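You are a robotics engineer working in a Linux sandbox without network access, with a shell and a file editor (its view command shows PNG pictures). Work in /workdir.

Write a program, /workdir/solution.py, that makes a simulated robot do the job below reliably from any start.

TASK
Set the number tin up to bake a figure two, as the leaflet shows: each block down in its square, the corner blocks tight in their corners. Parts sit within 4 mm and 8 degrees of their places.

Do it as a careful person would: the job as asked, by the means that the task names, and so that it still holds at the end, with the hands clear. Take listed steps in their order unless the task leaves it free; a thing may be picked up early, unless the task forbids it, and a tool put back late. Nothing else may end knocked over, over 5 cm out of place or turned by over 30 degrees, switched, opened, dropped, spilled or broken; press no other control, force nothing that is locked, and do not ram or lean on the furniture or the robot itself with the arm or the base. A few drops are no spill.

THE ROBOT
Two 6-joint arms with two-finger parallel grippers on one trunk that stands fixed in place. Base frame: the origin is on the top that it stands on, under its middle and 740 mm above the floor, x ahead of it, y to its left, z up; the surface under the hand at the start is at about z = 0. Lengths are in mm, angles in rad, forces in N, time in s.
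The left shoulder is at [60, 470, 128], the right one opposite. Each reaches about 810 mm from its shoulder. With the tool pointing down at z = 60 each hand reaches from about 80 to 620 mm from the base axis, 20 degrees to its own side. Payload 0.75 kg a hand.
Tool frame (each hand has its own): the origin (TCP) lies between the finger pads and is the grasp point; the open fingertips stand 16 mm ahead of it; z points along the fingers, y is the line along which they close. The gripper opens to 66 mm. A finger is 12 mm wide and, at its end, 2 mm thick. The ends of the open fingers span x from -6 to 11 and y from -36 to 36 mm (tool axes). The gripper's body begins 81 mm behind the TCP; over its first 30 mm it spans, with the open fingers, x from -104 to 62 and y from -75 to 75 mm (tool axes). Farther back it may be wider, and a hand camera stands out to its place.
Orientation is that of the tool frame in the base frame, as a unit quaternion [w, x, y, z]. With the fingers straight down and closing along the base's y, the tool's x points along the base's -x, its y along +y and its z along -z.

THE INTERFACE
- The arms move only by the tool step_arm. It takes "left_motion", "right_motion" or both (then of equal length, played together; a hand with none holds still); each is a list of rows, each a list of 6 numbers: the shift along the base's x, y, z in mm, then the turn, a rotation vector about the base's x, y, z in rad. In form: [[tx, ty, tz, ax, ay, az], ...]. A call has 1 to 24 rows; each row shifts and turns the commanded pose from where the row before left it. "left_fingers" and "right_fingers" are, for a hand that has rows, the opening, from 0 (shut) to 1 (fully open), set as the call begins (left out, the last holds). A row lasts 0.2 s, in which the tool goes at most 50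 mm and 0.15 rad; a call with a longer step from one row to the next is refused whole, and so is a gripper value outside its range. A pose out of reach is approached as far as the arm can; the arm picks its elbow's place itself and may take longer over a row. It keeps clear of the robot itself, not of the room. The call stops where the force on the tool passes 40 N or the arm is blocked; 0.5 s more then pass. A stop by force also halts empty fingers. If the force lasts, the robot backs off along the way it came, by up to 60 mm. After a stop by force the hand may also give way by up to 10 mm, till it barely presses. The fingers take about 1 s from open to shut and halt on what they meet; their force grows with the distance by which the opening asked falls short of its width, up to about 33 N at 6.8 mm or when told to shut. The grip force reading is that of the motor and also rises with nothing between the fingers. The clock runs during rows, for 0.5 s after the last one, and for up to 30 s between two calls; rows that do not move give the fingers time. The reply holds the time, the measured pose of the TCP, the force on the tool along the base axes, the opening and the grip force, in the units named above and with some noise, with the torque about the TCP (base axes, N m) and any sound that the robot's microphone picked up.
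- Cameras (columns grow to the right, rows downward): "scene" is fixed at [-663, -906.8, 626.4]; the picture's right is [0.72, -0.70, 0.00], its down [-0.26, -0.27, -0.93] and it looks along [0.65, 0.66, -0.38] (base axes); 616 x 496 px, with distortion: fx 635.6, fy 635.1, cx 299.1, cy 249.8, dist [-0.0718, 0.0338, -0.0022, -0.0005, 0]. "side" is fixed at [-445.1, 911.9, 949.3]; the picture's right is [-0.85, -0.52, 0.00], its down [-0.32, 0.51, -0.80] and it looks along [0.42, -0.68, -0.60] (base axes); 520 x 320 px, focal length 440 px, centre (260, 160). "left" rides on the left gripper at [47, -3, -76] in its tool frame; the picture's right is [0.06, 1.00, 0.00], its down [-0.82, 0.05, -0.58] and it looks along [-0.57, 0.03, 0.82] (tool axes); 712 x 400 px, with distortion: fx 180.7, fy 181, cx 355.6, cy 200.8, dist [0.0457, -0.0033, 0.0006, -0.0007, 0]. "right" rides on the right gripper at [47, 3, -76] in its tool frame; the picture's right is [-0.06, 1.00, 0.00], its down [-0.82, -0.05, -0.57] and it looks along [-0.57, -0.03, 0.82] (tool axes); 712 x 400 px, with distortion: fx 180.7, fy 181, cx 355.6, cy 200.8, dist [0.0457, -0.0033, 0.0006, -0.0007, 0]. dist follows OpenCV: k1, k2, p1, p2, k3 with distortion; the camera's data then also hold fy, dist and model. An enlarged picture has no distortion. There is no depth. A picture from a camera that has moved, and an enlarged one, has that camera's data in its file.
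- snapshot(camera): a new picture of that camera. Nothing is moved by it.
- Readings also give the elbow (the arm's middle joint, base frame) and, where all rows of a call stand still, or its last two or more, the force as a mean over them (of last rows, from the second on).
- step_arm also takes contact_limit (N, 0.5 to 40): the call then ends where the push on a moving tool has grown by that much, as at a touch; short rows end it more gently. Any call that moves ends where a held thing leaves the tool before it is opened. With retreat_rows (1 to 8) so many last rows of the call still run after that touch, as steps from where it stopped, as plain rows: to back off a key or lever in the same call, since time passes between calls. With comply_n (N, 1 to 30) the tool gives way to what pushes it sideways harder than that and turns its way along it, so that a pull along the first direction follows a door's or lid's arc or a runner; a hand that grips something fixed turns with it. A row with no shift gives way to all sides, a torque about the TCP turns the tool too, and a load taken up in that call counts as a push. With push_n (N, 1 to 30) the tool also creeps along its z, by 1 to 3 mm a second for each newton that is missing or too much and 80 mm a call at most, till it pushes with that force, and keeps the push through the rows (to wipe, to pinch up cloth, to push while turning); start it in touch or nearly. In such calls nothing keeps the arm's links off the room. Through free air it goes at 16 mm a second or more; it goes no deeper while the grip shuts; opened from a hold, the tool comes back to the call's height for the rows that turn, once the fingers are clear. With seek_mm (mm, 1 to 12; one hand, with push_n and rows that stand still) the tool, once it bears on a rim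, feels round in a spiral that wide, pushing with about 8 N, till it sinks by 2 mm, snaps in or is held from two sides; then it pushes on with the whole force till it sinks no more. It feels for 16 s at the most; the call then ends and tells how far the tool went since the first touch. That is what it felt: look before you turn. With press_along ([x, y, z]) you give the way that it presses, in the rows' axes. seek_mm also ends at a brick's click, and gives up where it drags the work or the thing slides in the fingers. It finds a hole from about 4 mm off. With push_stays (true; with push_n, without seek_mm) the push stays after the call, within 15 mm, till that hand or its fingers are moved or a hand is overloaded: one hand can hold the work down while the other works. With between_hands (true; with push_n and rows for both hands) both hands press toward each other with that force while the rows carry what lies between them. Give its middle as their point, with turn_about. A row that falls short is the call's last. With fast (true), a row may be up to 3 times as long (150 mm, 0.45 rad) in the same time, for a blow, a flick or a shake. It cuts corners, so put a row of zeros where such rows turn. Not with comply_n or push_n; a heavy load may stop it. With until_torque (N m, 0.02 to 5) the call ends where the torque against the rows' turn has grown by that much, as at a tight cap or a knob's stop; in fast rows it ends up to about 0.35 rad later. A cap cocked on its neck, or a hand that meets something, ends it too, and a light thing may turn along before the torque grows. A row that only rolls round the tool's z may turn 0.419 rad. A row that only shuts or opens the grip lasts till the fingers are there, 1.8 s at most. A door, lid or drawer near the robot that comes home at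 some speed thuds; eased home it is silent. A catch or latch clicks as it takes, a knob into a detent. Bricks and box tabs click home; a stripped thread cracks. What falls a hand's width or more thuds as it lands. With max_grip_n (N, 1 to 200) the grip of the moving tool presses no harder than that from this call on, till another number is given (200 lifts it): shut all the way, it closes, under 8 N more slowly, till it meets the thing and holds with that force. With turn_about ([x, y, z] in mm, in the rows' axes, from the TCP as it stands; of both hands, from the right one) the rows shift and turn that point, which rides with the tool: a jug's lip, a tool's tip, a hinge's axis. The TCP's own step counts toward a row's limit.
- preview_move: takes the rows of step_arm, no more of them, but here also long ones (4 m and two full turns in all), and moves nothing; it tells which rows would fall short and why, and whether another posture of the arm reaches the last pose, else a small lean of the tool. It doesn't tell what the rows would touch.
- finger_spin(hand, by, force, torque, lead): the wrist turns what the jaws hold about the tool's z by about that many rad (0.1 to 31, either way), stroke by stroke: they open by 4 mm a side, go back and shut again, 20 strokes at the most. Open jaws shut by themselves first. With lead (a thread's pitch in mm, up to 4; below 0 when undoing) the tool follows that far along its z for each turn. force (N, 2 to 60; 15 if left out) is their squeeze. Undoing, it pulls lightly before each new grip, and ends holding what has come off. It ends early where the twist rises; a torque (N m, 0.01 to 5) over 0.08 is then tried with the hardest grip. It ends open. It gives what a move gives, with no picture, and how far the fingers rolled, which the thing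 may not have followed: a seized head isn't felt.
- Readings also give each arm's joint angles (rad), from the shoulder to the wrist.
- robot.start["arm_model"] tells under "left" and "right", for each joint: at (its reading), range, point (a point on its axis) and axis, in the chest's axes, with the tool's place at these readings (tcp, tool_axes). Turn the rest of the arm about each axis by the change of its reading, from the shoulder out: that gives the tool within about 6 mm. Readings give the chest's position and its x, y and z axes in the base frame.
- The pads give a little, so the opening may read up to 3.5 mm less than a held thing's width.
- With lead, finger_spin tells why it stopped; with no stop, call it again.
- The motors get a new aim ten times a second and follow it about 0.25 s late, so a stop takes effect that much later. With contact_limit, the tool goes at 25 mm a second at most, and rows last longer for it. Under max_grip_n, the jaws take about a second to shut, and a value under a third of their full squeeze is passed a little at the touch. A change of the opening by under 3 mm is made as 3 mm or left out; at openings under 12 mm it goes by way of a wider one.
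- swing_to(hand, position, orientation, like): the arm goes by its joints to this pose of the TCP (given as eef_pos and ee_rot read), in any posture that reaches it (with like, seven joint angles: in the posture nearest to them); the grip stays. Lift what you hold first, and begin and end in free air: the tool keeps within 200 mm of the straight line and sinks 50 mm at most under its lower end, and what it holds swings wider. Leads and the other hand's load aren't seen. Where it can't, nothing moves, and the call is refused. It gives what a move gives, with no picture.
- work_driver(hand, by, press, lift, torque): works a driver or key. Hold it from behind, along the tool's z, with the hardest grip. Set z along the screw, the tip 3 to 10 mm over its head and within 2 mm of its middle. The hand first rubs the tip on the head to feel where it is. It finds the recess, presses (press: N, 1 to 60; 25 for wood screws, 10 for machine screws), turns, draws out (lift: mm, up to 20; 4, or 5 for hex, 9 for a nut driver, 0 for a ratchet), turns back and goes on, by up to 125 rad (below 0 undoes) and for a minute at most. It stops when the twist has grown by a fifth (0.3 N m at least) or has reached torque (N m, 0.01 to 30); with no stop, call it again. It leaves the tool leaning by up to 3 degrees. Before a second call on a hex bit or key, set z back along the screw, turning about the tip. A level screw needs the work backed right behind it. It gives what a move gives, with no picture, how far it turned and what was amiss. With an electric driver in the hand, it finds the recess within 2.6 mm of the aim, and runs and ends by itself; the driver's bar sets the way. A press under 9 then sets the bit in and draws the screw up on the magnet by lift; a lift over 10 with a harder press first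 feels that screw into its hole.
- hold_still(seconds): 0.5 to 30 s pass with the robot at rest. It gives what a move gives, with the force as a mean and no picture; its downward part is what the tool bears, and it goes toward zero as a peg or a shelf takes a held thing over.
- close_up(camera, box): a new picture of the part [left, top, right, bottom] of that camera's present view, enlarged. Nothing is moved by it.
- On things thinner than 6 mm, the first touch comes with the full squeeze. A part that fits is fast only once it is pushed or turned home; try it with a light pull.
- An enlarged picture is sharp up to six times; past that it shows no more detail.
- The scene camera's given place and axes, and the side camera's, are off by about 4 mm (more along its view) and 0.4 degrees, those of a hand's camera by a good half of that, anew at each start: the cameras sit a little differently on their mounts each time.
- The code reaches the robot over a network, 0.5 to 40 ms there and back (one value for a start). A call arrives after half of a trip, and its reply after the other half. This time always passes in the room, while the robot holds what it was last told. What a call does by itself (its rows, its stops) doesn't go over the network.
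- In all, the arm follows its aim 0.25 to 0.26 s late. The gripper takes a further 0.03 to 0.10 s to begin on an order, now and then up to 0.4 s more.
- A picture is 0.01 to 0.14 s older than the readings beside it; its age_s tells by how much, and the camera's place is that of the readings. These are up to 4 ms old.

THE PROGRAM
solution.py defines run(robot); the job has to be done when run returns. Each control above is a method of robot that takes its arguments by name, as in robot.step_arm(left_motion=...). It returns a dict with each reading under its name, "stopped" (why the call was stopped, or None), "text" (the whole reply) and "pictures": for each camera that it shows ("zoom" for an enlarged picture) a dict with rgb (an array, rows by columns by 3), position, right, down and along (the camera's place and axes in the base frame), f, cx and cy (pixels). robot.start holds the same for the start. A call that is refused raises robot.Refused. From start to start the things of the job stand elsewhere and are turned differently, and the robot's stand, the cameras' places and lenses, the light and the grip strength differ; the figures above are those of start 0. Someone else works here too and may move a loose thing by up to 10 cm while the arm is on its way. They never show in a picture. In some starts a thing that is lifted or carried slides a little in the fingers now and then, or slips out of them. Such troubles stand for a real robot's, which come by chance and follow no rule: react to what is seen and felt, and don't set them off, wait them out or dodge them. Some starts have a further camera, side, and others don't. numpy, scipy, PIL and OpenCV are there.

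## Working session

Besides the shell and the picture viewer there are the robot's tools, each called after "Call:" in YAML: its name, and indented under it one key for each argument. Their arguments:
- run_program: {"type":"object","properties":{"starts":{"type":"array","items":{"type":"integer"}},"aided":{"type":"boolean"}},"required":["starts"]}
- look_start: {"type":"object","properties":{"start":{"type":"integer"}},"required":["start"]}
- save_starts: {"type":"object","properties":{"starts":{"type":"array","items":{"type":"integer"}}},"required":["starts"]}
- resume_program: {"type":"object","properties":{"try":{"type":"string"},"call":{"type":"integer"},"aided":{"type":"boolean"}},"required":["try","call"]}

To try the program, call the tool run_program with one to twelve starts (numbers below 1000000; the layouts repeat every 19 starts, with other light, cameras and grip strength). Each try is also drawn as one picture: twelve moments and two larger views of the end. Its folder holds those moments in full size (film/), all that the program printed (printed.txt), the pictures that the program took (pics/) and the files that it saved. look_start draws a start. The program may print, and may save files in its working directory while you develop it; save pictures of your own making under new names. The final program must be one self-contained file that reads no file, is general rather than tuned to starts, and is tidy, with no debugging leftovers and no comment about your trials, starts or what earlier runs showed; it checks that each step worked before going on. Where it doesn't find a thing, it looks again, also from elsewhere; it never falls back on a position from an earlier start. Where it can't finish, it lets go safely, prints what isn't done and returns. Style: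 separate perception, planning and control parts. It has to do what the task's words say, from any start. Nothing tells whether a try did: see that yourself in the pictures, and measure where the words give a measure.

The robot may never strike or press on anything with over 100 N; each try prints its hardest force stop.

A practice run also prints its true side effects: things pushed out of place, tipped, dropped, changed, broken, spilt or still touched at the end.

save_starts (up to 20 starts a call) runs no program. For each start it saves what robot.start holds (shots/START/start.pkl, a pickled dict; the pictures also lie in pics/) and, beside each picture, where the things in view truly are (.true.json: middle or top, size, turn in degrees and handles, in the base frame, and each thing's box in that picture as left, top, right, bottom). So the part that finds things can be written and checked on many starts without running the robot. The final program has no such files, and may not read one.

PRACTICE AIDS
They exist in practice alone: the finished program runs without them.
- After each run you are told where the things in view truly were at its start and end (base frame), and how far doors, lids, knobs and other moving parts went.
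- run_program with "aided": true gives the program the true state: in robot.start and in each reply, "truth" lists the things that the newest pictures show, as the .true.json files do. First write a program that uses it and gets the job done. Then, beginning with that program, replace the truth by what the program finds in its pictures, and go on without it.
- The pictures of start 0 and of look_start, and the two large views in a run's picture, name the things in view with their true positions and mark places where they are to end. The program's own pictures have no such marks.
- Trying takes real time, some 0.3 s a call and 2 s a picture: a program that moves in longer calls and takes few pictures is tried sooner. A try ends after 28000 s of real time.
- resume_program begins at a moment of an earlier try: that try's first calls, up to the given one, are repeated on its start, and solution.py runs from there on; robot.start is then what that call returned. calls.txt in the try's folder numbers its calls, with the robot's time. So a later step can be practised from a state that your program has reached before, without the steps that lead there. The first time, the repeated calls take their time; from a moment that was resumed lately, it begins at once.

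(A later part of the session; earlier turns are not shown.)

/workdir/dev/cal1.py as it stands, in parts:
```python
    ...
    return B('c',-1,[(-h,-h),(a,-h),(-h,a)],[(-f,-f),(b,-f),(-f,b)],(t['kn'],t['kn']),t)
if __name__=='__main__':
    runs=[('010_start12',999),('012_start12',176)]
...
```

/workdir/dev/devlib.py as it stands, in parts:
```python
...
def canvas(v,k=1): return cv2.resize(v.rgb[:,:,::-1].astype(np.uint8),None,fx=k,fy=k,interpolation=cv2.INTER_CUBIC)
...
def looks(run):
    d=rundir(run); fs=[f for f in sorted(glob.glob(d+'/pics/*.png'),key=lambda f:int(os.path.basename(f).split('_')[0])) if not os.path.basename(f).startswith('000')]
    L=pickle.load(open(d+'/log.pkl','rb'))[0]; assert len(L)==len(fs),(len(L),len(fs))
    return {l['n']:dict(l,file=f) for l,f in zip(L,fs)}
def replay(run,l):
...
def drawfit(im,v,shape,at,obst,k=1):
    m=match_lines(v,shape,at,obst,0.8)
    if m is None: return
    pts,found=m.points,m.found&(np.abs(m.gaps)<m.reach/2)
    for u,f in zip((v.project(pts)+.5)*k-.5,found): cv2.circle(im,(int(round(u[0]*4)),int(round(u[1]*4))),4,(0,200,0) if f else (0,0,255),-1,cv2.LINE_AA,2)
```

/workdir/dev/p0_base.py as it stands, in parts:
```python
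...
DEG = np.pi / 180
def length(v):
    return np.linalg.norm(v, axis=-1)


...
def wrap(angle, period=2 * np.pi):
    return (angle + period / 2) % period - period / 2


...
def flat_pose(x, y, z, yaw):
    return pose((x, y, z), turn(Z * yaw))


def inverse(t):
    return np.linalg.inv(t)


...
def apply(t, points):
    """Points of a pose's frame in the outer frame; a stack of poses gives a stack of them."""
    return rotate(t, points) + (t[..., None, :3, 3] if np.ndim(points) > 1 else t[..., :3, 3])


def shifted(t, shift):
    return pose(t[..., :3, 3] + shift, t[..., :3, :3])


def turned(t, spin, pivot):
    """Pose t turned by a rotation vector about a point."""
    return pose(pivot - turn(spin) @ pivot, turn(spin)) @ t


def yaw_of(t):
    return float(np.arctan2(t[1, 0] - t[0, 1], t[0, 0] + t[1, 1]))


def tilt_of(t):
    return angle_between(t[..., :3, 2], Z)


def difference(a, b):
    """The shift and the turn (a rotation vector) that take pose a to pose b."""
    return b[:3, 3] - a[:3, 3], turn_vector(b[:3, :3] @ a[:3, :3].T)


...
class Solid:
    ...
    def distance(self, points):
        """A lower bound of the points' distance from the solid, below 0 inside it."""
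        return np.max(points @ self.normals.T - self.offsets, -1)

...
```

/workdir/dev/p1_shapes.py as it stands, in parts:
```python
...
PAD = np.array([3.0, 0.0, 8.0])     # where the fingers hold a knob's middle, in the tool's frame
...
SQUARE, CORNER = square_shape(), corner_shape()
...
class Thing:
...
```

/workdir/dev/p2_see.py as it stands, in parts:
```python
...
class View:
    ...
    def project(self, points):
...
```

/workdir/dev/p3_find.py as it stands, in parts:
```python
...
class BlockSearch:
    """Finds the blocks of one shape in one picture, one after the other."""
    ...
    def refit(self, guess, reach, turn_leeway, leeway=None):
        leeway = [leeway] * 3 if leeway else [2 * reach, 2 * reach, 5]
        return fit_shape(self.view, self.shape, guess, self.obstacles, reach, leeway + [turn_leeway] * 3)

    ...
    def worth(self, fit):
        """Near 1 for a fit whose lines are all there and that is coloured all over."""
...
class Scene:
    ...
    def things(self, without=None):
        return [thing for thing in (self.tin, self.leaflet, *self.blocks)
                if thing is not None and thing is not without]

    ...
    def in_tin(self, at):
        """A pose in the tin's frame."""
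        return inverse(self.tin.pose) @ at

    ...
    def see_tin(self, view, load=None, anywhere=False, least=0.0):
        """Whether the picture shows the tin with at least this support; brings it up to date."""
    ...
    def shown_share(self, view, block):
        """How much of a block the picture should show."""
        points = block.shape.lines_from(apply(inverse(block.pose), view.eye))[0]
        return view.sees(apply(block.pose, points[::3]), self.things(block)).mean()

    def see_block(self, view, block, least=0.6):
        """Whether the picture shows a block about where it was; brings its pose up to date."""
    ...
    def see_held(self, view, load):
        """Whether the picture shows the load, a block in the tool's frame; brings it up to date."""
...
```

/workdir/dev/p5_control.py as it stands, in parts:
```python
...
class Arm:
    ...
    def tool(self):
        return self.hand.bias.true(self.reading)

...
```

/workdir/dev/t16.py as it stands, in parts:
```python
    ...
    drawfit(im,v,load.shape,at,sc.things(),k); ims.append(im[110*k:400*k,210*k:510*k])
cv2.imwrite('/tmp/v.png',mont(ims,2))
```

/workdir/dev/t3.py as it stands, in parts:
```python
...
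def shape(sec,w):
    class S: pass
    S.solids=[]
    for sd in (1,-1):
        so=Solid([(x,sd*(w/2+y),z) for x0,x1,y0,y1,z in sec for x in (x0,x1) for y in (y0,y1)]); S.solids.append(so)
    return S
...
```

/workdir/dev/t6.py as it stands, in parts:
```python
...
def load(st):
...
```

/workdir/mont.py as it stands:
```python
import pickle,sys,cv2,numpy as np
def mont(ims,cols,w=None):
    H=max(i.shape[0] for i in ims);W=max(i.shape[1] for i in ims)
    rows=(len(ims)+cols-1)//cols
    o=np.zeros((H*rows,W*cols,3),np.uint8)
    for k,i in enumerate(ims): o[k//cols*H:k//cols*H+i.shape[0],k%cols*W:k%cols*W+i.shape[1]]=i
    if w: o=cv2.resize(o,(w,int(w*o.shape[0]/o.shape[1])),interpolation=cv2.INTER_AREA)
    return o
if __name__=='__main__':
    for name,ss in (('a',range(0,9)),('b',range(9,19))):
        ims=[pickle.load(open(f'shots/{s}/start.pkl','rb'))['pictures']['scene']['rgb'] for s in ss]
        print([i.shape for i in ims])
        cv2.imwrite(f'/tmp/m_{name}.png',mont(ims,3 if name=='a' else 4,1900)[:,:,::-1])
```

Call:
run_program:
  starts: [12,7,3]
  aided: true

```text
start 12: the program ran to its end; ended at 508 s after 388 calls; force stops 0; side effects: none; picture: runs/013_start12/film.png
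truly, at the start (base frame, mm): number tin middle [268.0, 9.0, 25.0], turned -90.0 degrees; square tin block middle [219.0, 355.0, 41.0], turned 69.0 degrees; square tin block middle [195.0, 255.0, 41.0], turned 14.0 degrees; square tin block middle [300.0, 314.0, 41.0], turned 145.0 degrees; square tin block middle [317.0, 157.0, 41.0], turned 34.0 degrees; corner tin block middle [183.0, -158.0, 41.0], turned 177.0 degrees; corner tin block middle [188.0, -334.0, 33.0], turned 78.0 degrees; corner tin block middle [384.0, -167.0, 41.0], turned -85.0 degrees; corner tin block middle [377.0, -307.0, 41.0], turned -85.0 degrees; number tin leaflet middle [525.0, 8.0, 133.0], turned -90.0 degrees; corner block board middle [280.0, -205.0, 4.0], turned -90.0 degrees; square block board middle [266.0, 254.0, 4.0], turned -103.0 degrees
truly, at the end (base frame, mm): number tin middle [268.0, 9.0, 25.0], turned -90.0 degrees; square tin block middle [215.0, -43.0, 37.0], turned 0.0 degrees; square tin block middle [320.0, 9.0, 37.0], turned 180.0 degrees; square tin block middle [320.0, 60.0, 37.0], turned 180.0 degrees; square tin block middle [215.0, 9.0, 37.0], turned -1.0 degrees; corner tin block middle [267.0, -43.0, 37.0], turned 0.0 degrees; corner tin block middle [372.0, -43.0, 37.0], turned 90.0 degrees; corner tin block middle [269.0, 58.0, 37.0], turned 180.0 degrees; corner tin block middle [372.0, 60.0, 37.0], turned -178.0 degrees; square block board middle [266.0, 254.0, 4.0], turned -103.0 degrees; corner block board middle [280.0, -205.0, 4.0], turned -90.0 degrees
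Trying again: the tin is not where it was.
Trying again: the corner is no longer where it was.
Trying again: the top right corner does not sit right.
Trying again: the corner has moved.
calls 388 looks 134 real s 912

start 7: the program ran to its end; ended at 637 s after 481 calls; force stops 0; side effects: none; picture: runs/013_start7/film.png
truly, at the start (base frame, mm): number tin middle [325.0, 75.0, 25.0], turned -90.0 degrees; square tin block middle [316.0, 411.0, 41.0], turned -113.0 degrees; square tin block middle [256.0, 278.0, 41.0], turned -27.0 degrees; square tin block middle [399.0, 340.0, 41.0], turned -7.0 degrees; square tin block middle [367.0, 215.0, 39.0], turned -112.0 degrees; corner tin block middle [240.0, -56.0, 41.0], turned 96.0 degrees; corner tin block middle [300.0, -237.0, 41.0], turned -76.0 degrees; corner tin block middle [367.0, -63.0, 41.0], turned 24.0 degrees; corner tin block middle [420.0, -225.0, 41.0], turned -104.0 degrees; corner block board middle [330.0, -155.0, 4.0], turned -90.0 degrees; number tin leaflet middle [575.0, 96.0, 133.0], turned -91.0 degrees; square block board middle [325.0, 327.0, 4.0], turned -92.0 degrees
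truly, at the end (base frame, mm): number tin middle [324.0, 76.0, 25.0], turned -90.0 degrees; square tin block middle [376.0, 76.0, 37.0], turned 180.0 degrees; square tin block middle [272.0, 23.0, 37.0], turned 0.0 degrees; square tin block middle [376.0, 129.0, 37.0], turned 90.0 degrees; square tin block middle [271.0, 76.0, 37.0], turned -90.0 degrees; corner tin block middle [428.0, 130.0, 37.0], turned -179.0 degrees; corner tin block middle [429.0, 26.0, 37.0], turned 91.0 degrees; corner tin block middle [324.0, 129.0, 37.0], turned -179.0 degrees; corner tin block middle [323.0, 24.0, 37.0], turned 1.0 degrees; square block board middle [325.0, 327.0, 4.0], turned -92.0 degrees; corner block board middle [330.0, -155.0, 4.0], turned -90.0 degrees
Trying again: the block does not get over its place.
Trying again: the tin is not where it was.
Trying again: the fingers missed the corner.
Trying again: the middle left corner does not sit right.
calls 481 looks 171 real s 1117

start 3: the program ran to its end; ended at 1169 s after 905 calls; force stops 1, the hardest at 40 N; side effects: none; picture: runs/013_start3/film.png
truly, at the start (base frame, mm): number tin middle [325.0, 75.0, 25.0], turned -90.0 degrees; square tin block middle [235.0, 390.0, 41.0], turned 7.0 degrees; square tin block middle [280.0, 207.0, 41.0], turned -180.0 degrees; square tin block middle [333.0, 327.0, 41.0], turned 91.0 degrees; square tin block middle [438.0, 326.0, 40.0], turned 52.0 degrees; corner tin block middle [282.0, -107.0, 41.0], turned -90.0 degrees; corner tin block middle [238.0, -295.0, 33.0], turned -48.0 degrees; corner tin block middle [378.0, -107.0, 41.0], turned 95.0 degrees; corner tin block middle [378.0, -203.0, 41.0], turned -175.0 degrees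; corner block board middle [330.0, -155.0, 4.0], turned -90.0 degrees; square block board middle [330.0, 305.0, 4.0], turned -90.0 degrees; number tin leaflet middle [598.0, 71.0, 133.0], turned -92.0 degrees
truly, at the end (base frame, mm): number tin middle [326.0, 74.0, 25.0], turned -90.0 degrees; square tin block middle [378.0, 125.0, 37.0], turned -91.0 degrees; square tin block middle [273.0, 22.0, 37.0], turned 179.0 degrees; square tin block middle [378.0, 73.0, 37.0], turned 90.0 degrees; square tin block middle [273.0, 75.0, 37.0], turned 0.0 degrees; corner tin block middle [326.0, 23.0, 37.0], turned 1.0 degrees; corner tin block middle [430.0, 21.0, 37.0], turned 90.0 degrees; corner tin block middle [430.0, 126.0, 37.0], turned -180.0 degrees; corner tin block middle [326.0, 127.0, 37.0], turned 179.0 degrees; square block board middle [330.0, 305.0, 4.0], turned -90.0 degrees; corner block board middle [330.0, -155.0, 4.0], turned -90.0 degrees
Trying again: the tin is not where it was.
Trying again: the tin is not where it was.
Trying again: a move was stopped: stopped in row 5 (left hand): the held thing left the tool; the commanded pose is now the measured one.
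Trying again: the top left corner does not sit right.
Trying again: the top left corner does not sit right.
Trying again: the block met something on its way into the tin.
Trying again: the middle right corner does not sit right.
Trying again: the block met something on its way into the tin.
Trying again: a move was stopped: stopped in row 6 (left hand): the force on the tool passed its limit at 40 N (the readings are from after the stop); the commanded pose is now the measured one.
Trying again: the block met something on its way into the tin.
Trying again: the block met something on its way into the tin.
Trying again: the middle left corner does not sit right.
calls 905 looks 312 real s 1995
```

```bash
cd /workdir/dev; cat > sumry.py <<'E'
import sys,re,glob
def rundir(run): return sorted(glob.glob(f'/workdir/runs/{run}' if '_' in run else f'/workdir/runs/*_start{run}'))[-1]
sq=lambda s:re.sub(r'\[ ','[',re.sub(r'\.(?=[ \]])','',re.sub(' +',' ',s.strip()))).replace(' ]',']')
for run in sys.argv[1:]:
    print('==',run); pic=0
    for l in open(rundir(run)+'/log.txt'):
        l=l.rstrip()
        if l.startswith('    [pic'): pic=l[9:-1]
        elif l.startswith('      seat'): print(f' S{pic}',sq(l.split(':')[1]),end='')
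        elif not l.startswith('    '):
            if l.startswith(('   z','   grasp miss','   width','   to its','   settled','   pressed')): continue
            elif l.startswith('   '): print(' |',sq(l),end='')
            else: print(f'\n@{pic}',sq(l)[:110],end='')
    print()
E
python sumry.py 12 7 3
```

```text
== 12

@16 leaflet (230, 50, 0) (array([434., 15., 3]), 0, 73, np.float64(0.77))
@16 upper left square: left cost 0.3 width 15.0 tilt 0 from [301 320 34] leaning 1
@29 Trying again: the tin is not where it was. S49 [-0.2 -1.2 -1.4] [-0.8 0.1 -0.1] S51 [0.1 -1.3 -0.9] [-0.7 0.3 -0.1]
@51 upper middle square: left cost 0.7 width 15.0 tilt 0 from [198 264 35] leaning 1 S79 [-0.2 0 0.1] [0.7 0.1 -0.1] S81 [-0.1 0 -0.5] [0.4 0.2 -0.1]
@81 lower right square: left cost 0.3 width 15.0 tilt 0 from [230 360 32] leaning 1 S109 [-0.2 0.1 1] [-0.3 0.1 -0.1] S111 [-0.1 0.1 0.6] [0 -0.1 0.1]
@111 lower middle square: left cost 0.5 width 15.0 tilt 0 from [315 168 37] leaning 14 S137 [0 -0.3 0.1] [-0.5 -0.6 -0] S139 [0 -0.1 -0.2] [0.1 -0.6 -0.2]
@139 top left corner: right cost 6.5 width 15.0 tilt 20 from [196 -142 33] leaning 1
@143 Trying again: the corner is no longer where it was.
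@145 top left corner: right cost 6.6 width 15.0 tilt 20 from [371 -288 33] leaning 0 S176 [-0.3 1.8 -1.4] [0.3 1.1 0.7] S187 [-0.5 -0.1 -0.3] [0.2 0.5 2.2] S189 [-0.6 -0.1 -0.6] [0 0.5 2.4]
@189 top right corner: right cost 3.0 width 15.0 tilt 0 from [199 -339 25] leaning 1 S215 [-1.3 -1.1 1.8] [-1.8 -0.3 0.4] S227 [-0 -0 3.8] [-1.5 -0.6 0] S239 [-0.3 0.2 4.5] [-1.5 -0.5 -0.2] S251 [-0.7 -0.5 4.5] [-2.3 0.4 -0.1] S263 [1 3 -0.6] [-0.5 -0.2 -0.1] S275 [1.6 1.3 1.6] [0.6 -1.5 0.4] S277 [-0.9 -0.7 6.5] [-1.6 0.8 0.1]
@277 Trying again: the top right corner does not sit right. S281 [0.2 -0.1 -0.9] [-0 -0.2 0] S281 [0.1 0 -1.1] [0.2 -0.2 0] S281 [-0.1 -0.6 -0.7] [-0.2 -0.4 -0.1] S281 [-0.1 0.1 -1.6] [0.2 -0.1 -0.3] S281 [-0.7 -1 -0.6] [-0.5 0.4 2.1] S283 [2 1.5 0.6] [1.1 -1.6 0.2]
@283 middle left corner: right cost 3.8 width 15.0 tilt 10 from [371 -164 24] leaning 2 S311 [0.8 -1.4 0.5] [-2.4 0.7 0.1] S323 [-0.2 -1.9 -0.4] [-2.6 1.6 1.1] S333 [1.5 1.7 -1.6] [-1.9 0.2 0.8] S344 [1 -0.9 -1.1] [-0.6 1 0.9] S346 [1 -0.5 -0.5] [-1.4 -0.6 1]
@346 middle right corner: right cost 3.5 width 15.0 tilt 0 from [241 -228 32] leaning 2
@349 Trying again: the corner has moved.
@351 middle right corner: right cost 3.0 width 15.0 tilt 0 from [253 -243 32] leaning 8 S382 [0.1 -0.8 1.8] [-1.6 -0.5 0.6] S384 [0.9 -1.6 1.6] [-1.7 -1.2 0.6] S387 [1.7 1.2 -2.4] [0.7 -0.8 0.3] S387 [0.1 -0 -1] [0.4 -0 -0.1] S387 [-0.6 -0.2 -1.7] [0.3 0 -0] S387 [-0.1 -0 -1.3] [0.3 -0.1 -0.3] S387 [-0.3 -0.8 -0.4] [-0.2 -0.1 1.7] S387 [1 1 1.1] [0.7 -1.6 0.3] S387 [0.2 -1.4 -2.9] [0.9 0.8 0.7] S387 [0.2 -0.9 -2.5] [-0.5 -0.3 0.5]
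== 7

@16 leaflet (230, 50, 0) (array([476., 107., 4]), -4, 67, np.float64(0.81))
@16 upper left square: left cost 0.3 width 15.0 tilt 0 from [395 345 31] leaning 1 S41 [0.1 0.1 0.3] [0.3 -0.1 0.1] S43 [0 -0.1 0.1] [0.1 0.3 0.2]
@43 upper middle square: left cost 0.2 width 15.0 tilt 0 from [315 418 31] leaning 2 S68 [-0 0 0.1] [0.4 -0.4 0.2] S70 [-0.1 -0.1 0.1] [0.2 -0.2 0.2]
@70 lower right square: left cost 0.3 width 15.0 tilt 0 from [251 295 39] leaning 3 S99 [-0.1 0 1.2] [-0.7 0.9 0] S101 [-0 0 0.2] [-0.3 0.2 0.2]
@101 lower middle square: left cost 0.5 width 15.0 tilt 10 from [357 224 32] leaning 15 S132 [-0.5 0.2 -0.2] [-0.4 -0.5 -0.1] S134 [-0.5 0.1 -0.3] [-0.2 -0.7 -0.1]
@134 top left corner: left cost 4.6 width 15.0 tilt 10 from [250 -57 30] leaning 1 S165 [-1.2 -0.7 5.5] [2.1 1.1 0.6] S177 [-0.9 -1 5.5] [1.7 0.7 0] S189 [-3 -1.6 10] [3.6 2.7 -0.1] S201 [-2.8 -2.5 10.3] [-0.3 2.2 0.2] S213 [-3.1 -3.9 8.8] [0 3.6 -0.8]
@216 Trying again: the block does not get over its place.
@222 Trying again: the tin is not where it was. S232 [0.2 -0.7 -1.7] [-0.7 -0.7 1.5] S232 [0.6 -3.5 -4.2] [-1 -0.4 0.7] S232 [-0.2 -1 0.5] [-1.1 0.9 -1.2] S232 [-0.2 -0.3 -1.7] [-0.3 -0.6 0.4]
@234 upper middle square: left cost 0.3 width 15.0 tilt 0 from [376 80 23] leaning 1 S263 [-0.2 -0.4 0.9] [0.9 -0.6 -0.3] S265 [-0.2 -0.4 -0.1] [0.4 -0.3 -0.5]
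@265 top left corner: left cost 6.0 width 15.0 tilt 0 from [178 18 29] leaning 0 S293 [0.9 0.3 1.3] [0.5 -0.4 0.5] S295 [-0.3 1.3 -1.3] [0.5 0.5 0.7]
@295 top right corner: right cost 7.8 width 15.0 tilt 20 from [290 -224 31] leaning 2 S327 [0.8 2.1 0] [2.2 -1.2 -1.8] S339 [1.3 4.1 -1.6] [1.5 -0.5 -0.2]
@339 Trying again: the fingers missed the corner. S345 [0.1 0.6 -0.5] [0.1 -1 0.2] S345 [-0.2 -1.2 -1.6] [-0.8 0.3 -0.6] S345 [-0.2 -0.3 -1.5] [-0.6 -0.7 0.1] S345 [0.2 -0.3 -1.5] [-0.1 -0.7 -0.5] S345 [0.4 0.5 -0.6] [-0 -0.5 0.1] S347 [-0.3 0.8 -1.9] [-0.3 0.5 0.2]
@347 middle left corner: right cost 8.1 width 15.0 tilt 10 from [363 -72 30] leaning 1 | to (array([335., 45., 5]), 0)
@369 middle left corner: left cost 3.5 width 15.0 tilt 0 from [327 23 29] leaning 7 S399 [0.9 -0.4 0.3] [0.8 -0.9 0] S401 [-1 0.1 6.3] [2.1 0.4 0.2]
@401 Trying again: the middle left corner does not sit right. S405 [1.2 0.2 -3] [-0.5 -0.9 -0.5] S405 [-0.3 -1.4 -2.3] [-0.7 0.5 -0.7] S405 [-0.3 -0.3 -2.3] [-0.3 -0.5 -0] S405 [0.3 -0.2 -2.6] [0.5 -0.5 -0.1] S405 [-0.1 0.8 0.3] [0.4 -0.4 0.1] S405 [-0.3 1.6 0.1] [-0 -0.1 0.3] S407 [-2.2 3 4.7] [3.2 2.6 -0]
@407 middle left corner: left cost 3.1 width 15.0 tilt 15 from [334 146 33] leaning 4 S439 [0.5 0.5 -0.5] [0.1 0.1 0.4] S441 [0.5 -0.4 -0.5] [-0.6 0.1 0.3]
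@441 middle right corner: right cost 3.2 width 15.0 tilt 15 from [409 -221 30] leaning 2 S475 [-0.4 -0.4 -1.4] [-0.2 -0.4 0] S477 [-0.1 -1.5 -1.8] [-1.3 -0.8 -0.2] S480 [2.4 0.9 -2.2] [0.3 -1.6 -0.3] S480 [-0.7 -1.4 -2.8] [-0.7 0.2 -0.8] S480 [-0.3 -0.2 -2] [-0.4 -0.6 0.2] S480 [0.3 -0.2 -1.3] [0.2 -0.4 -0.6] S480 [0.4 0.4 -0.7] [-0 -0.5 0.1] S480 [0.6 1.3 -0.8] [-0.1 -0.6 0.5] S480 [1.2 2.1 -4.4] [0.6 -0.6 0.4] S480 [0.5 -1.6 -2.1] [-1.4 -1.2 0.1]
== 3

@16 leaflet (230, 50, 0) (array([504., 74., 5]), -2, 84, np.float64(0.88))
@16 upper left square: left cost 0.3 width 15.0 tilt 0 from [238 391 30] leaning 1 S46 [0 -0.2 -0.3] [0.4 0.3 -0] S48 [0.1 -0.2 -0.4] [0.2 0.3 0.1]
@48 upper middle square: left cost 0.2 width 15.0 tilt 0 from [334 326 30] leaning 1 S72 [0 -0.4 -0.2] [0.3 0.3 -0.1] S74 [0.1 -0.4 -0.2] [0.3 0.4 -0.1]
@74 lower right square: left cost 0.3 width 15.0 tilt 0 from [283 203 24] leaning 5 S102 [-0 0.5 0] [-0.5 0.3 -0.1] S104 [-0 0.5 0.1] [-0.5 0.3 -0.1]
@104 lower middle square: left cost 0.5 width 15.0 tilt 10 from [439 327 32] leaning 13 S131 [-0.2 0.2 -0.4] [-0.6 -0.3 0.1] S133 [-0.1 0 -0.6] [-0.5 -0.5 0.1]
@133 top left corner: right cost 8.0 width 15.0 tilt 10 from [273 -101 30] leaning 0 | to (array([335., 35., 5]), 0)
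@151 Trying again: the tin is not where it was. | to (array([336., 33., 5]), 0)
@163 Trying again: the tin is not where it was. S175 [0.4 0 -0.6] [0.6 0.1 0.1] S175 [0.4 -0.5 -1.2] [0.2 0 -0.2] S175 [-0.1 -0.2 -1.1] [-0.4 0.6 -0.8] S175 [-0.3 0 -1.9] [-0.6 -0.2 0.2]
@175 top left corner: right cost 8.2 width 15.0 tilt 15 from [389 -123 29] leaning 6 | to (array([334., 37., 5]), 0)
@202 top left corner: left cost 3.9 width 15.0 tilt 0 from [329 20 29] leaning 7 S236 [-0.9 -1.1 5.9] [2.5 1.2 -0.5] S248 [-0.2 -2.8 6.4] [1.8 0.5 0.1] S260 [-0.6 -2.4 6.1] [2.1 1.1 0.4] S271 [-1 -1.2 5.6] [2.3 1.4 -0] S283 [-1.3 -3.4 7.8] [-0.2 0.9 -0.4]
@286 Trying again: a move was stopped: stopped in row 5 (left hand): the held thing left the tool; the commanded po S294 [0 -0.1 -0.6] [0.3 -0.3 0.8] S294 [0.2 -1 -0.8] [-0.1 -0.1 -0] S294 [-0.3 -1.2 -2.2] [-0.8 0.5 -1.1] S294 [-0.4 -0.1 -1.8] [-0.4 -0.1 0.1] S296 [-1 -3.2 -2.2] [-1 0.1 -2.8]
@296 top left corner: left cost 8.1 width 15.0 tilt 0 from [437 129 26] leaning 1 S325 [1.2 -1.7 1.2] [0.9 -0.9 1] S337 [0.2 0.4 -0.6] [0.9 -0.3 -0.1] S339 [-0.1 -0.8 6.1] [1.1 -0.2 -0.1]
@339 Trying again: the top left corner does not sit right. S343 [0.1 0 -0.9] [0.3 -0.3 0.8] S343 [0.3 -0.7 -1.3] [0 -0 0.1] S343 [-0.4 -1.5 -2] [-1.3 0.7 -1] S343 [-0.3 0.2 -2.1] [-0.2 -0.1 0.1]
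@343 top left corner: left cost 4.6 width 15.0 tilt 0 from [434 132 36] leaning 2 S371 [-1.5 2.1 1.4] [1.4 0.1 -0] S383 [1.3 -3 1.6] [-1 -1.9 -0.7] S393 [1.1 -3 2.1] [-1.2 -2.2 -1.4] S405 [0 0.7 3.2] [0.3 -0.8 -0.5] S415 [1.4 -3.4 1.5] [-1.3 -1.9 -1] S427 [-3.6 1.6 1.6] [1.4 1 -0.9] S429 [-3.5 1.1 2.1] [0.9 0.8 -1]
@429 Trying again: the top left corner does not sit right. S432 [0 0.1 -0.9] [0.2 -0.5 1.1] S432 [0.4 -0.1 -2.1] [0.8 0.1 -0.1] S432 [-0.5 -1.3 -2.4] [-1.1 0.7 -1.1] S432 [-0.5 -0.6 -2.9] [-0.8 -0.2 0.2]
@432 top left corner: left cost 6.4 width 15.0 tilt 15 from [433 132 34] leaning 1 S463 [-0.1 -1.7 -2.1] [0.3 0.6 -0.3] S475 [-0.6 0.1 -0.9] [-0.6 0.5 0.5] S477 [-0.2 0 -2] [-0.6 -0 -0]
@477 top right corner: right cost 9.1 width 15.0 tilt 30 from [221 -287 24] leaning 2 S508 [-0.3 0.4 -1.3] [1 0.9 0] S510 [0.8 -0 -1.8] [0.4 -0.1 0.1]
@510 middle left corner: right cost 7.9 width 15.0 tilt 15 from [386 -195 35] leaning 2 | to (array([340., 34., 5]), 0)
@530 Trying again: the block met something on its way into the tin. | to (array([336., 34., 5]), 0)
@548 middle left corner: left cost 3.1 width 15.0 tilt 0 from [332 22 29] leaning 0 S579 [0.6 1.2 1] [1 -0.5 0.1] S581 [1 1.3 -1.1] [0.6 -0.2 0.3]
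@581 middle right corner: right cost 3.1 width 15.0 tilt 15 from [357 -343 20] leaning 1 S609 [-2.2 0.6 -0.7] [1.2 1.2 -0.1] S621 [0.2 0 -1.2] [-0.1 -0.1 0.6] S623 [0.9 -3 1] [-3.1 -0.6 0]
@623 Trying again: the middle right corner does not sit right. S627 [1.8 0.9 -2.4] [0.2 -1.2 0.2] S627 [0.4 -0.5 -0.9] [0.1 -0 -0.2] S627 [-0.2 -0.5 -0.9] [-0.4 0.1 -0.4] S627 [-0.2 -0 -1.5] [-0.6 -0.2 0.3] S627 [0.3 0.4 -1.1] [-0.3 -0.5 0.2] S627 [1.3 -0.6 -1.4] [-0.2 -0.5 0.1] S627 [2.7 -0.9 1.8] [-0.2 -1.5 0.1] S629 [1.9 1.2 4.8] [1.8 -0.9 0.2]
@629 middle left corner: left cost 2.9 width 15.0 tilt 0 from [335 134 34] leaning 2 S658 [1.1 0.1 -0.5] [0.1 -0.2 -0.1] S660 [2 -1.2 1.6] [-0.1 -0.8 0.1]
@660 middle right corner: left cost 2.9 width 15.0 tilt 0 from [317 11 34] leaning 3
@679 Trying again: the block met something on its way into the tin. S698 [1.1 0.8 -0.4] [-0.4 -0.1 0.8] S700 [1.4 0.5 -1.3] [-0.5 -0.3 0.8] S702 [0.1 -0 0.5] [-0 -0.2 0.2] S702 [0.3 0 -1.5] [0.8 0.1 -0] S702 [0.1 -1.2 -0.9] [-1.1 -0.3 -0.6] S702 [-0.5 -0.8 -2.7] [-1 -0.1 0.2] S702 [0.7 0.6 -1.3] [-0 -0.8 0.1] S702 [1 -0.7 -1.7] [0.2 -0.1 0.3] S702 [2.3 -1.6 2.8] [-0.7 -1.4 -0.1] S702 [0.9 -0.3 -2.3] [-1 -0.1 1] S704 [2.9 -1.7 1.4] [-1.4 -2 0.1]
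@704 middle left corner: left cost 3.7 width 15.0 tilt 0 from [335 131 30] leaning 2 S730 [0.6 1 -0.8] [0.1 -0.2 0.4] S732 [0.4 1.1 -1.1] [0.5 -0.1 0.3] S735 [-0.6 1.7 2.8] [1.8 0.3 0.1] S735 [0.3 -0.4 -1.4] [0.4 0.1 -0.1] S735 [-0.1 -1.5 -1.1] [-1.3 -0.1 -0.6] S735 [-0.3 0.2 -1.6] [-0.1 -0.1 0.2] S735 [0.8 0.5 -1.5] [-0.1 -0.9 0.1] S735 [1.4 -0.2 -1.5] [0.6 -0.6 0.5] S735 [0.9 -0.3 -2.2] [-1 -0 0.9] S735 [0.3 1 -1.8] [0.5 -0.1 0.3] S737 [0 1.5 2.9] [1 0.6 0]
@737 upper left square: left cost 1.6 width 15.0 tilt 0 from [377 125 31] leaning 1
@752 Trying again: a move was stopped: stopped in row 6 (left hand): the force on the tool passed its limit at 40 N
@767 Trying again: the block met something on its way into the tin. S779 [0.3 -0.2 -1.5] [0.5 0.3 0.3] S779 [-0.1 -1.2 -1.1] [-1.1 -0.2 -0.5] S779 [-0.4 -0.6 -2.7] [-1 -0.2 0.3] S779 [0.8 0.5 -1.5] [-0.1 -0.7 0.1] S779 [1.4 -0.6 -2.3] [0.4 -0.3 0.4] S779 [1 -0.2 -2.2] [-1.1 -0.1 1] S779 [0.6 0.4 -1.4] [-0.1 -0.6 -0.4]
@779 upper left square: left cost 1.8 width 15.0 tilt 0 from [239 261 33] leaning 1
@797 Trying again: the block met something on its way into the tin. S808 [0.4 -0.2 -1.6] [0.6 0.3 0.1] S808 [-0.2 -1.1 -1] [-1 0 -0.7] S808 [-0.3 -0.7 -2.7] [-1 -0.2 0.3] S808 [0.5 0.6 -1.1] [0 -0.7 0.2] S808 [1.4 -1.1 -3.1] [0.2 0.1 0.3] S808 [0.9 -0.2 -2.2] [-1 0 0.9] S808 [-0.6 1.3 2.3] [1.2 0.4 -0.2]
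@808 upper left square: left cost 1.9 width 15.0 tilt 0 from [209 289 30] leaning 0 S840 [-0.3 0.4 3] [-0.5 2.3 0.2] S851 [-0.1 -1.5 6.7] [-3 3.5 0.3] S861 [-0 -1.2 -0.7] [-0.2 -0.6 -0.1] S863 [-0.1 0.5 0.7] [1.4 -0.1 -0.2] S865 [0.4 -0.6 -1.7] [0.4 0.4 0.3] S865 [-0.1 -1 -1.1] [-0.8 -0.1 -0.5] S865 [-0.4 -0.9 -2.9] [-1.1 -0.1 0.3] S865 [1 0.4 -1.5] [-0.2 -1 0.1] S865 [1.4 -0.9 -2.9] [0.4 0.1 0.2] S865 [1.1 -0.4 -2.4] [-1.1 -0.1 1] S865 [-3.5 1.7 1.7] [1.7 0.8 -0.8] S865 [-0.3 -0.3 -1.2] [0.6 -0.4 -0.1] S867 [-3.2 2.2 1.8] [1.5 0.7 -1]
@867 middle left corner: left cost 3.7 width 15.0 tilt 0 from [331 133 30] leaning 2 S894 [1 1 -0.9] [0.3 -0.7 -0.4] S896 [0.4 0.6 2.6] [0.3 -0.9 -0.3]
@896 Trying again: the middle left corner does not sit right. S900 [0.3 -0.1 -1.6] [0.8 0.4 0.2] S900 [-0.4 -0.8 -0.9] [-0.7 0.1 -0.4] S900 [-0.4 -0.3 -3] [-0.5 -0.2 0.3] S900 [0.8 0.4 -1.2] [-0.1 -0.9 0.1] S900 [1.2 -0.7 -2.2] [0.3 -0.1 0.3] S900 [0.9 -0.2 -2.4] [-0.9 0 0.9] S900 [0.2 0.1 -1.6] [0.7 -0.5 -0.7] S902 [1.9 -0.8 0.6] [-1.2 -1.3 -0.2] S904 [0.3 -0.3 -1.4] [0.7 0.4 0.3] S904 [-0.2 -1.2 -1.1] [-1 -0 -0.5] S904 [-0.3 0.3 -1.9] [-0 -0.1 0.1] S904 [0.9 0.7 -2] [0 -0.7 0.2] S904 [1.6 -0.6 -2.6] [0.5 -0.3 0.4] S904 [1 -0.3 -2.3] [-1.1 -0.1 1] S904 [-0.1 -0.2 -0.9] [0.5 -0.4 -0.7] S904 [1.9 -0.6 0.9] [-0.8 -1.5 -0.4]
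```

```bash
cd /workdir/dev; cat >> devlib.py <<'E'
def true_rel(l,v,sc,at):
    """truth of the block nearest to pose `at`, in the true tin's frame"""
    T=l['truth'] or []; tin=[t for t in T if t['name']=='number tin']
    if not tin: return None
    F=flat_pose(*tin[0]['centre'][:2],0,wrap(tin[0]['yaw']+90,180)*DEG); me=apply(sc.in_tin(at),(0,0,33))
    B=[(apply(inverse(F),t['centre']),t) for t in T if t['name'].endswith('tin block')]
    c,t=min(B,key=lambda b:length(b[0]-me)); return c,t['yaw']-yaw_of(F)/DEG,t['tilt'],t['foot_top_z']
E
cat > t19.py <<'E'
from devlib import *
import devlib
devlib.print=lambda *a:None
ims=[]; out=[]
for a in sys.argv[1:]:
    run,ns=a.split(':'); L=looks(run)
    for n in map(int,ns.split(',')):
        l=L[n]; v,sc,load=replay(run,l); k=2; im=canvas(v,k); im=(255*(im/255.)**0.6).astype(np.uint8)
        if load: sc.see_held(v,load); sc.see_tin(v,load); b=Thing(load.shape,v.tool@load.pose); ob=sc.things()
        else: sc.see_tin(v); b=min(sc.blocks,key=lambda b:length(b.middle-v.tool[:3,3])); sc.see_block(v,b); ob=sc.things(b)
        drawfit(im,v,b.shape,b.pose,ob,k); r=sc.in_tin(b.pose); S=BlockSearch(v,b.shape,ob)
        out.append(f'{run}:{n} fit {apply(r,(0,0,33)).round(1)} yaw {yaw_of(r)/DEG:.1f} tilt {tilt_of(r)/DEG:.1f} w {S.worth(S.refit(b.pose,1.3,.01,.3)):.2f} true {true_rel(l,v,sc,b.pose)}')
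        u=v.project(b.middle); x=int(np.clip(u[0],150,562)); y=int(np.clip(u[1],130,270)); im=im[(y-130)*k:(y+130)*k,(x-150)*k:(x+150)*k].copy(); cv2.putText(im,f'{run}:{n}',(5,20),0,0.7,(0,255,255),2); ims.append(im)
sys.stdout.write('\n'.join(out)+'\n'); cv2.imwrite('/tmp/v.png',mont(ims,3))
E
python t19.py 12:227,277 7:165,401 3:236,339
```

```text
12:227 fit [103.6 -51.2  40.7] yaw 90.0 tilt 1.6 w 0.85 true (array([104., -53.,  37.]), 90.0, 0, [4.0, 70.0])
12:277 fit [103.5 -51.8  43.5] yaw 90.1 tilt 1.7 w 0.84 true (array([104., -52.,  37.]), 90.0, 0, [4.0, 70.0])
7:165 fit [103.4  50.1  42.4] yaw -179.4 tilt 2.4 w 0.83 true (array([104.,  51.,  37.]), 179.0, 0, [4.0, 70.0])
7:401 fit [-0.8 50.9 43.2] yaw -179.8 tilt 2.1 w 0.84 true (array([ 0., 51., 37.]), -180.0, 0, [4.0, 70.0])
3:236 fit [103.8  49.4  42.9] yaw 179.5 tilt 2.8 w 0.95 true (array([104.,  51.,  37.]), 178.0, 0, [4.0, 70.0])
3:339 fit [103.7  50.6  43.1] yaw 179.9 tilt 1.1 w 0.85 true (array([105.,  51.,  37.]), 180.0, 0, [4.0, 70.0])
```

View /tmp/v.png

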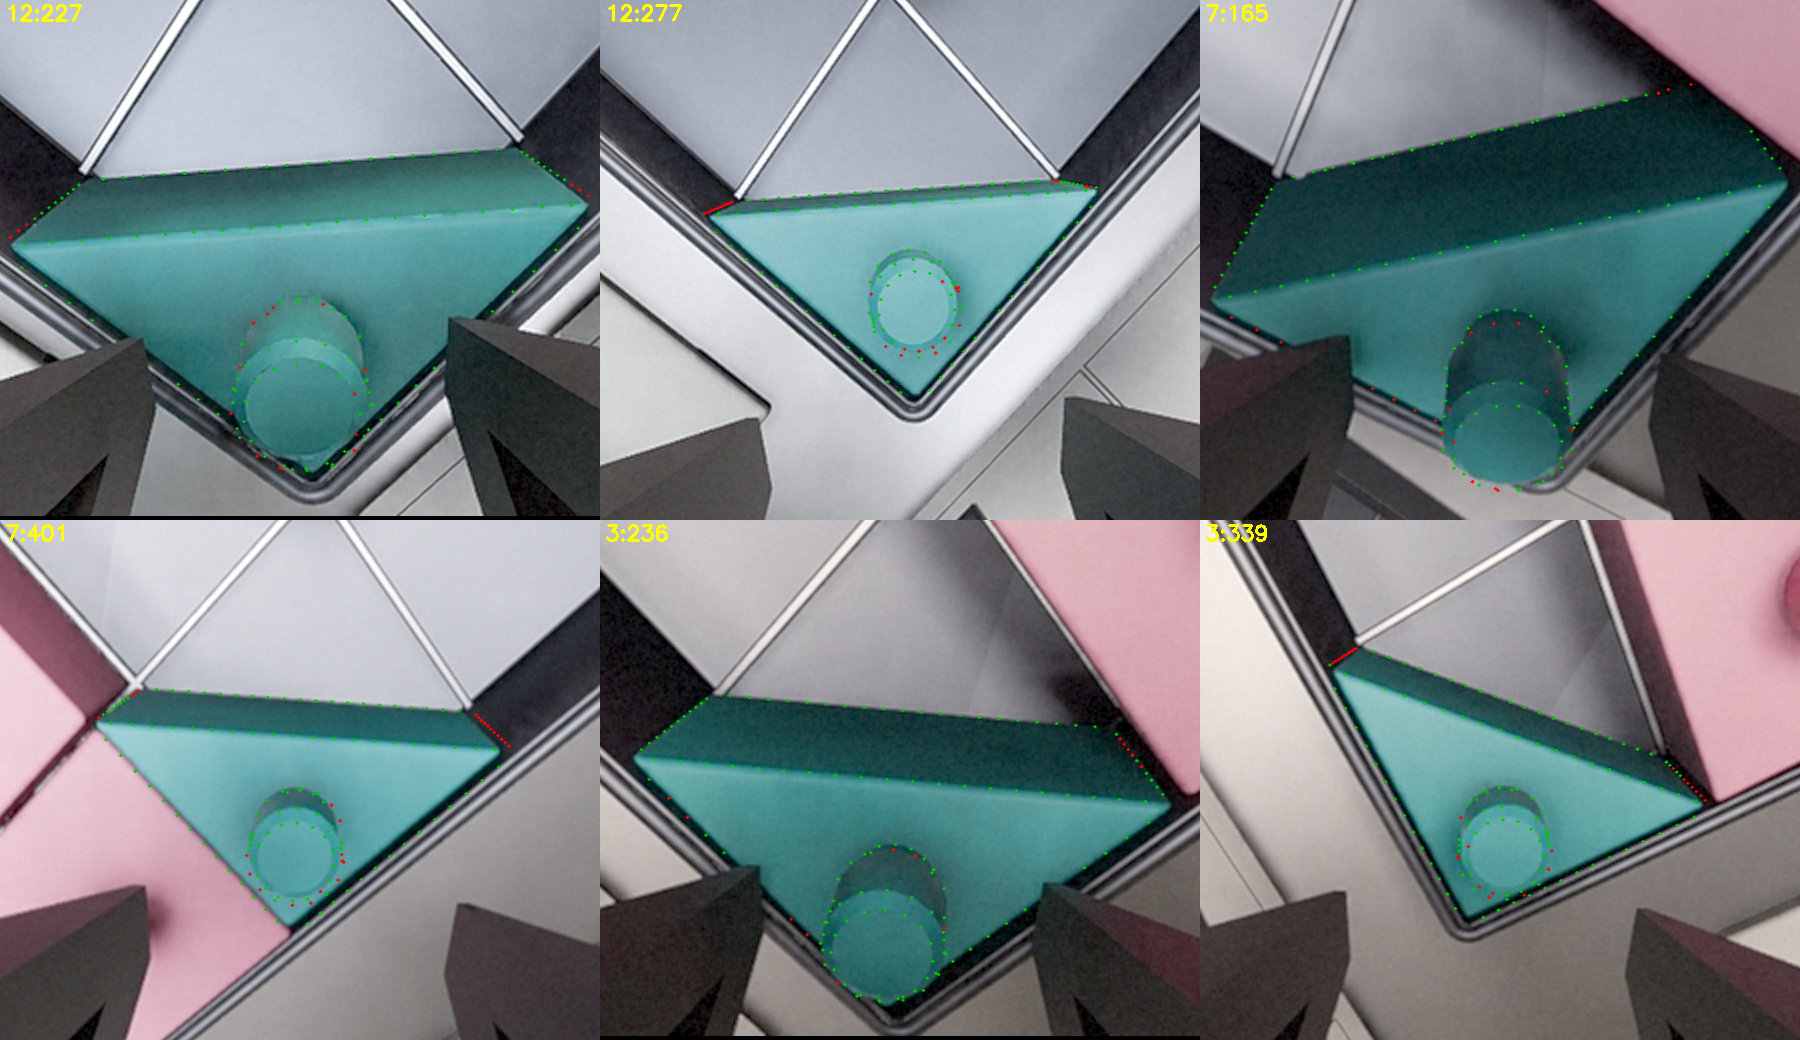

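```bash
cd /workdir/dev; cat > bench.py <<'E'
from devlib import *
import devlib
devlib.print=lambda *a:None
say=lambda *a:sys.stdout.write(' '.join(map(str,a))+'\n')
def true_blocks(l):
    T=l['truth'] or []; tin=[t for t in T if t['name']=='number tin']
    if not tin: return []
    F=flat_pose(*tin[0]['centre'][:2],0,wrap(tin[0]['yaw']+90,180)*DEG); out=[]
    for t in T:
        if t['name'].endswith('tin block') and t['tilt']==0 and t['centre'][2]==37:
            out.append((SQUARE if t['name'][0]=='s' else CORNER,inverse(F)@flat_pose(*t['centre'][:2],4,t['yaw']*DEG)))
    return [(s,p) for s,p in out if abs(p[0,3])<110 and abs(p[1,3])<60]
def build(runs):
    D=[]
    for run in runs:
        for n,l in looks(run).items():
            tb=true_blocks(l)
            if not tb or l['white'] is None: continue
            v,sc,load=replay(run,l)
            if sc.tin is None or sc.tin.distance(v.tool[:3,3]*(1,1,0)+25*Z)>80 or not sc.see_tin(v,load,least=.8): continue
            D.append((run,n,dict(l,bias=(v.bias.sag,v.bias.rise,v.bias.offset)),sc.tin.pose,tb))
    return D
def items(D):
    for run,n,l,tin,tb in D:
        v,sc,load=replay(run,l); sc.tin.pose=tin; sc.placed={}; sc.blocks=[Thing(s,tin@p) for s,p in tb]; true=list(sc.blocks)
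        if load:
            h=Thing(load.shape,v.tool@load.pose)
            if min(length(b.middle-h.middle) for b in true)>14: sc.blocks.append(h)
        for b in true:
            if sc.shown_share(v,b)<0.55: continue
            d=length(apply(b.pose,b.shape.knob+58*Z)-apply(v.tool,PAD))
            kind='held' if d<12 and load else 'open' if d<12 else 'back' if d<62 and v.tool[2,3]>85 else 'far' if v.tool[2,3]>190 else 'side'
            yield run,n,v,sc,b,kind
if __name__=='__main__':
    if sys.argv[1]=='build': D=build(sys.argv[2:]); pickle.dump(D,open('/tmp/bench.pkl','wb')); say(len(D)); sys.exit()
    D=pickle.load(open('/tmp/bench.pkl','rb')); rng=np.random.default_rng(0); R={}
    for run,n,v,sc,b,kind in items(D):
        if kind=='side' and rng.random()<0.75: continue
        t=b.pose; b.pose=shifted(turned(t,rng.normal(0,1.2*DEG,3),b.middle),rng.normal(0,1,3)); ok=sc.see_block(v,b,0.55)
        s,r=difference(sc.in_tin(t),sc.in_tin(b.pose)); b.pose=t
        R.setdefault((b.shape.name,kind),[]).append((ok,length(s[:2]),s[2],length(r[:2])/DEG,abs(r[2])/DEG,f'{run[-2:]}:{n}'))
    for k in sorted(R):
        a=np.array([r[:5] for r in R[k]],float); bad=[r[5] for r in R[k] if not r[0] or r[2]>1.8 or r[3]>2]
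        say(k,len(a),'ok %.2f xy %.2f z %.2f+-%.2f tilt %.2f yaw %.2f'%(a[:,0].mean(),np.sqrt((a[:,1]**2).mean()),a[:,2].mean(),a[:,2].std(),np.sqrt((a[:,3]**2).mean()),np.sqrt((a[:,4]**2).mean())),'bad',len(bad),*bad[:4])
E
time python bench.py build 013_start12 013_start7 013_start3; time python bench.py run
```

```text
430
('corner', 'back') 26 ok 1.00 xy 1.90 z 1.71+-2.91 tilt 1.90 yaw 0.52 bad 12 12:384 t7:295 t7:401 t7:413
('corner', 'far') 55 ok 1.00 xy 1.91 z 0.23+-2.61 tilt 1.52 yaw 0.44 bad 16 12:281 t7:405 t3:343 t3:432
('corner', 'held') 4 ok 1.00 xy 2.06 z -0.19+-2.04 tilt 2.00 yaw 1.15 bad 1 t7:162
('corner', 'open') 48 ok 1.00 xy 1.57 z 1.71+-2.91 tilt 1.71 yaw 0.63 bad 22 12:215 12:227 12:239 12:251
('corner', 'side') 22 ok 1.00 xy 1.77 z -0.12+-2.69 tilt 1.84 yaw 0.37 bad 7 t7:411 t3:436 t3:641 t3:664
('square', 'back') 29 ok 1.00 xy 0.97 z 0.02+-1.03 tilt 1.04 yaw 0.36 bad 3 12:139 t7:239 t3:74
('square', 'far') 73 ok 1.00 xy 1.24 z -1.41+-1.00 tilt 1.05 yaw 0.35 bad 4 t3:155 t3:294 t3:535 t3:779
('square', 'held') 3 ok 1.00 xy 0.79 z -0.98+-1.11 tilt 0.60 yaw 0.34 bad 0
('square', 'open') 18 ok 1.00 xy 1.63 z 0.72+-1.81 tilt 2.01 yaw 0.33 bad 3 t3:72 t3:840 t3:861
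('square', 'side') 89 ok 1.00 xy 2.04 z 0.51+-2.29 tilt 1.96 yaw 0.51 bad 17 12:122 12:163 12:187 t7:146
real	0m49.446s
user	0m59.538s
sys	0m1.118s

real	0m27.616s
user	0m27.377s
sys	0m0.399s
```

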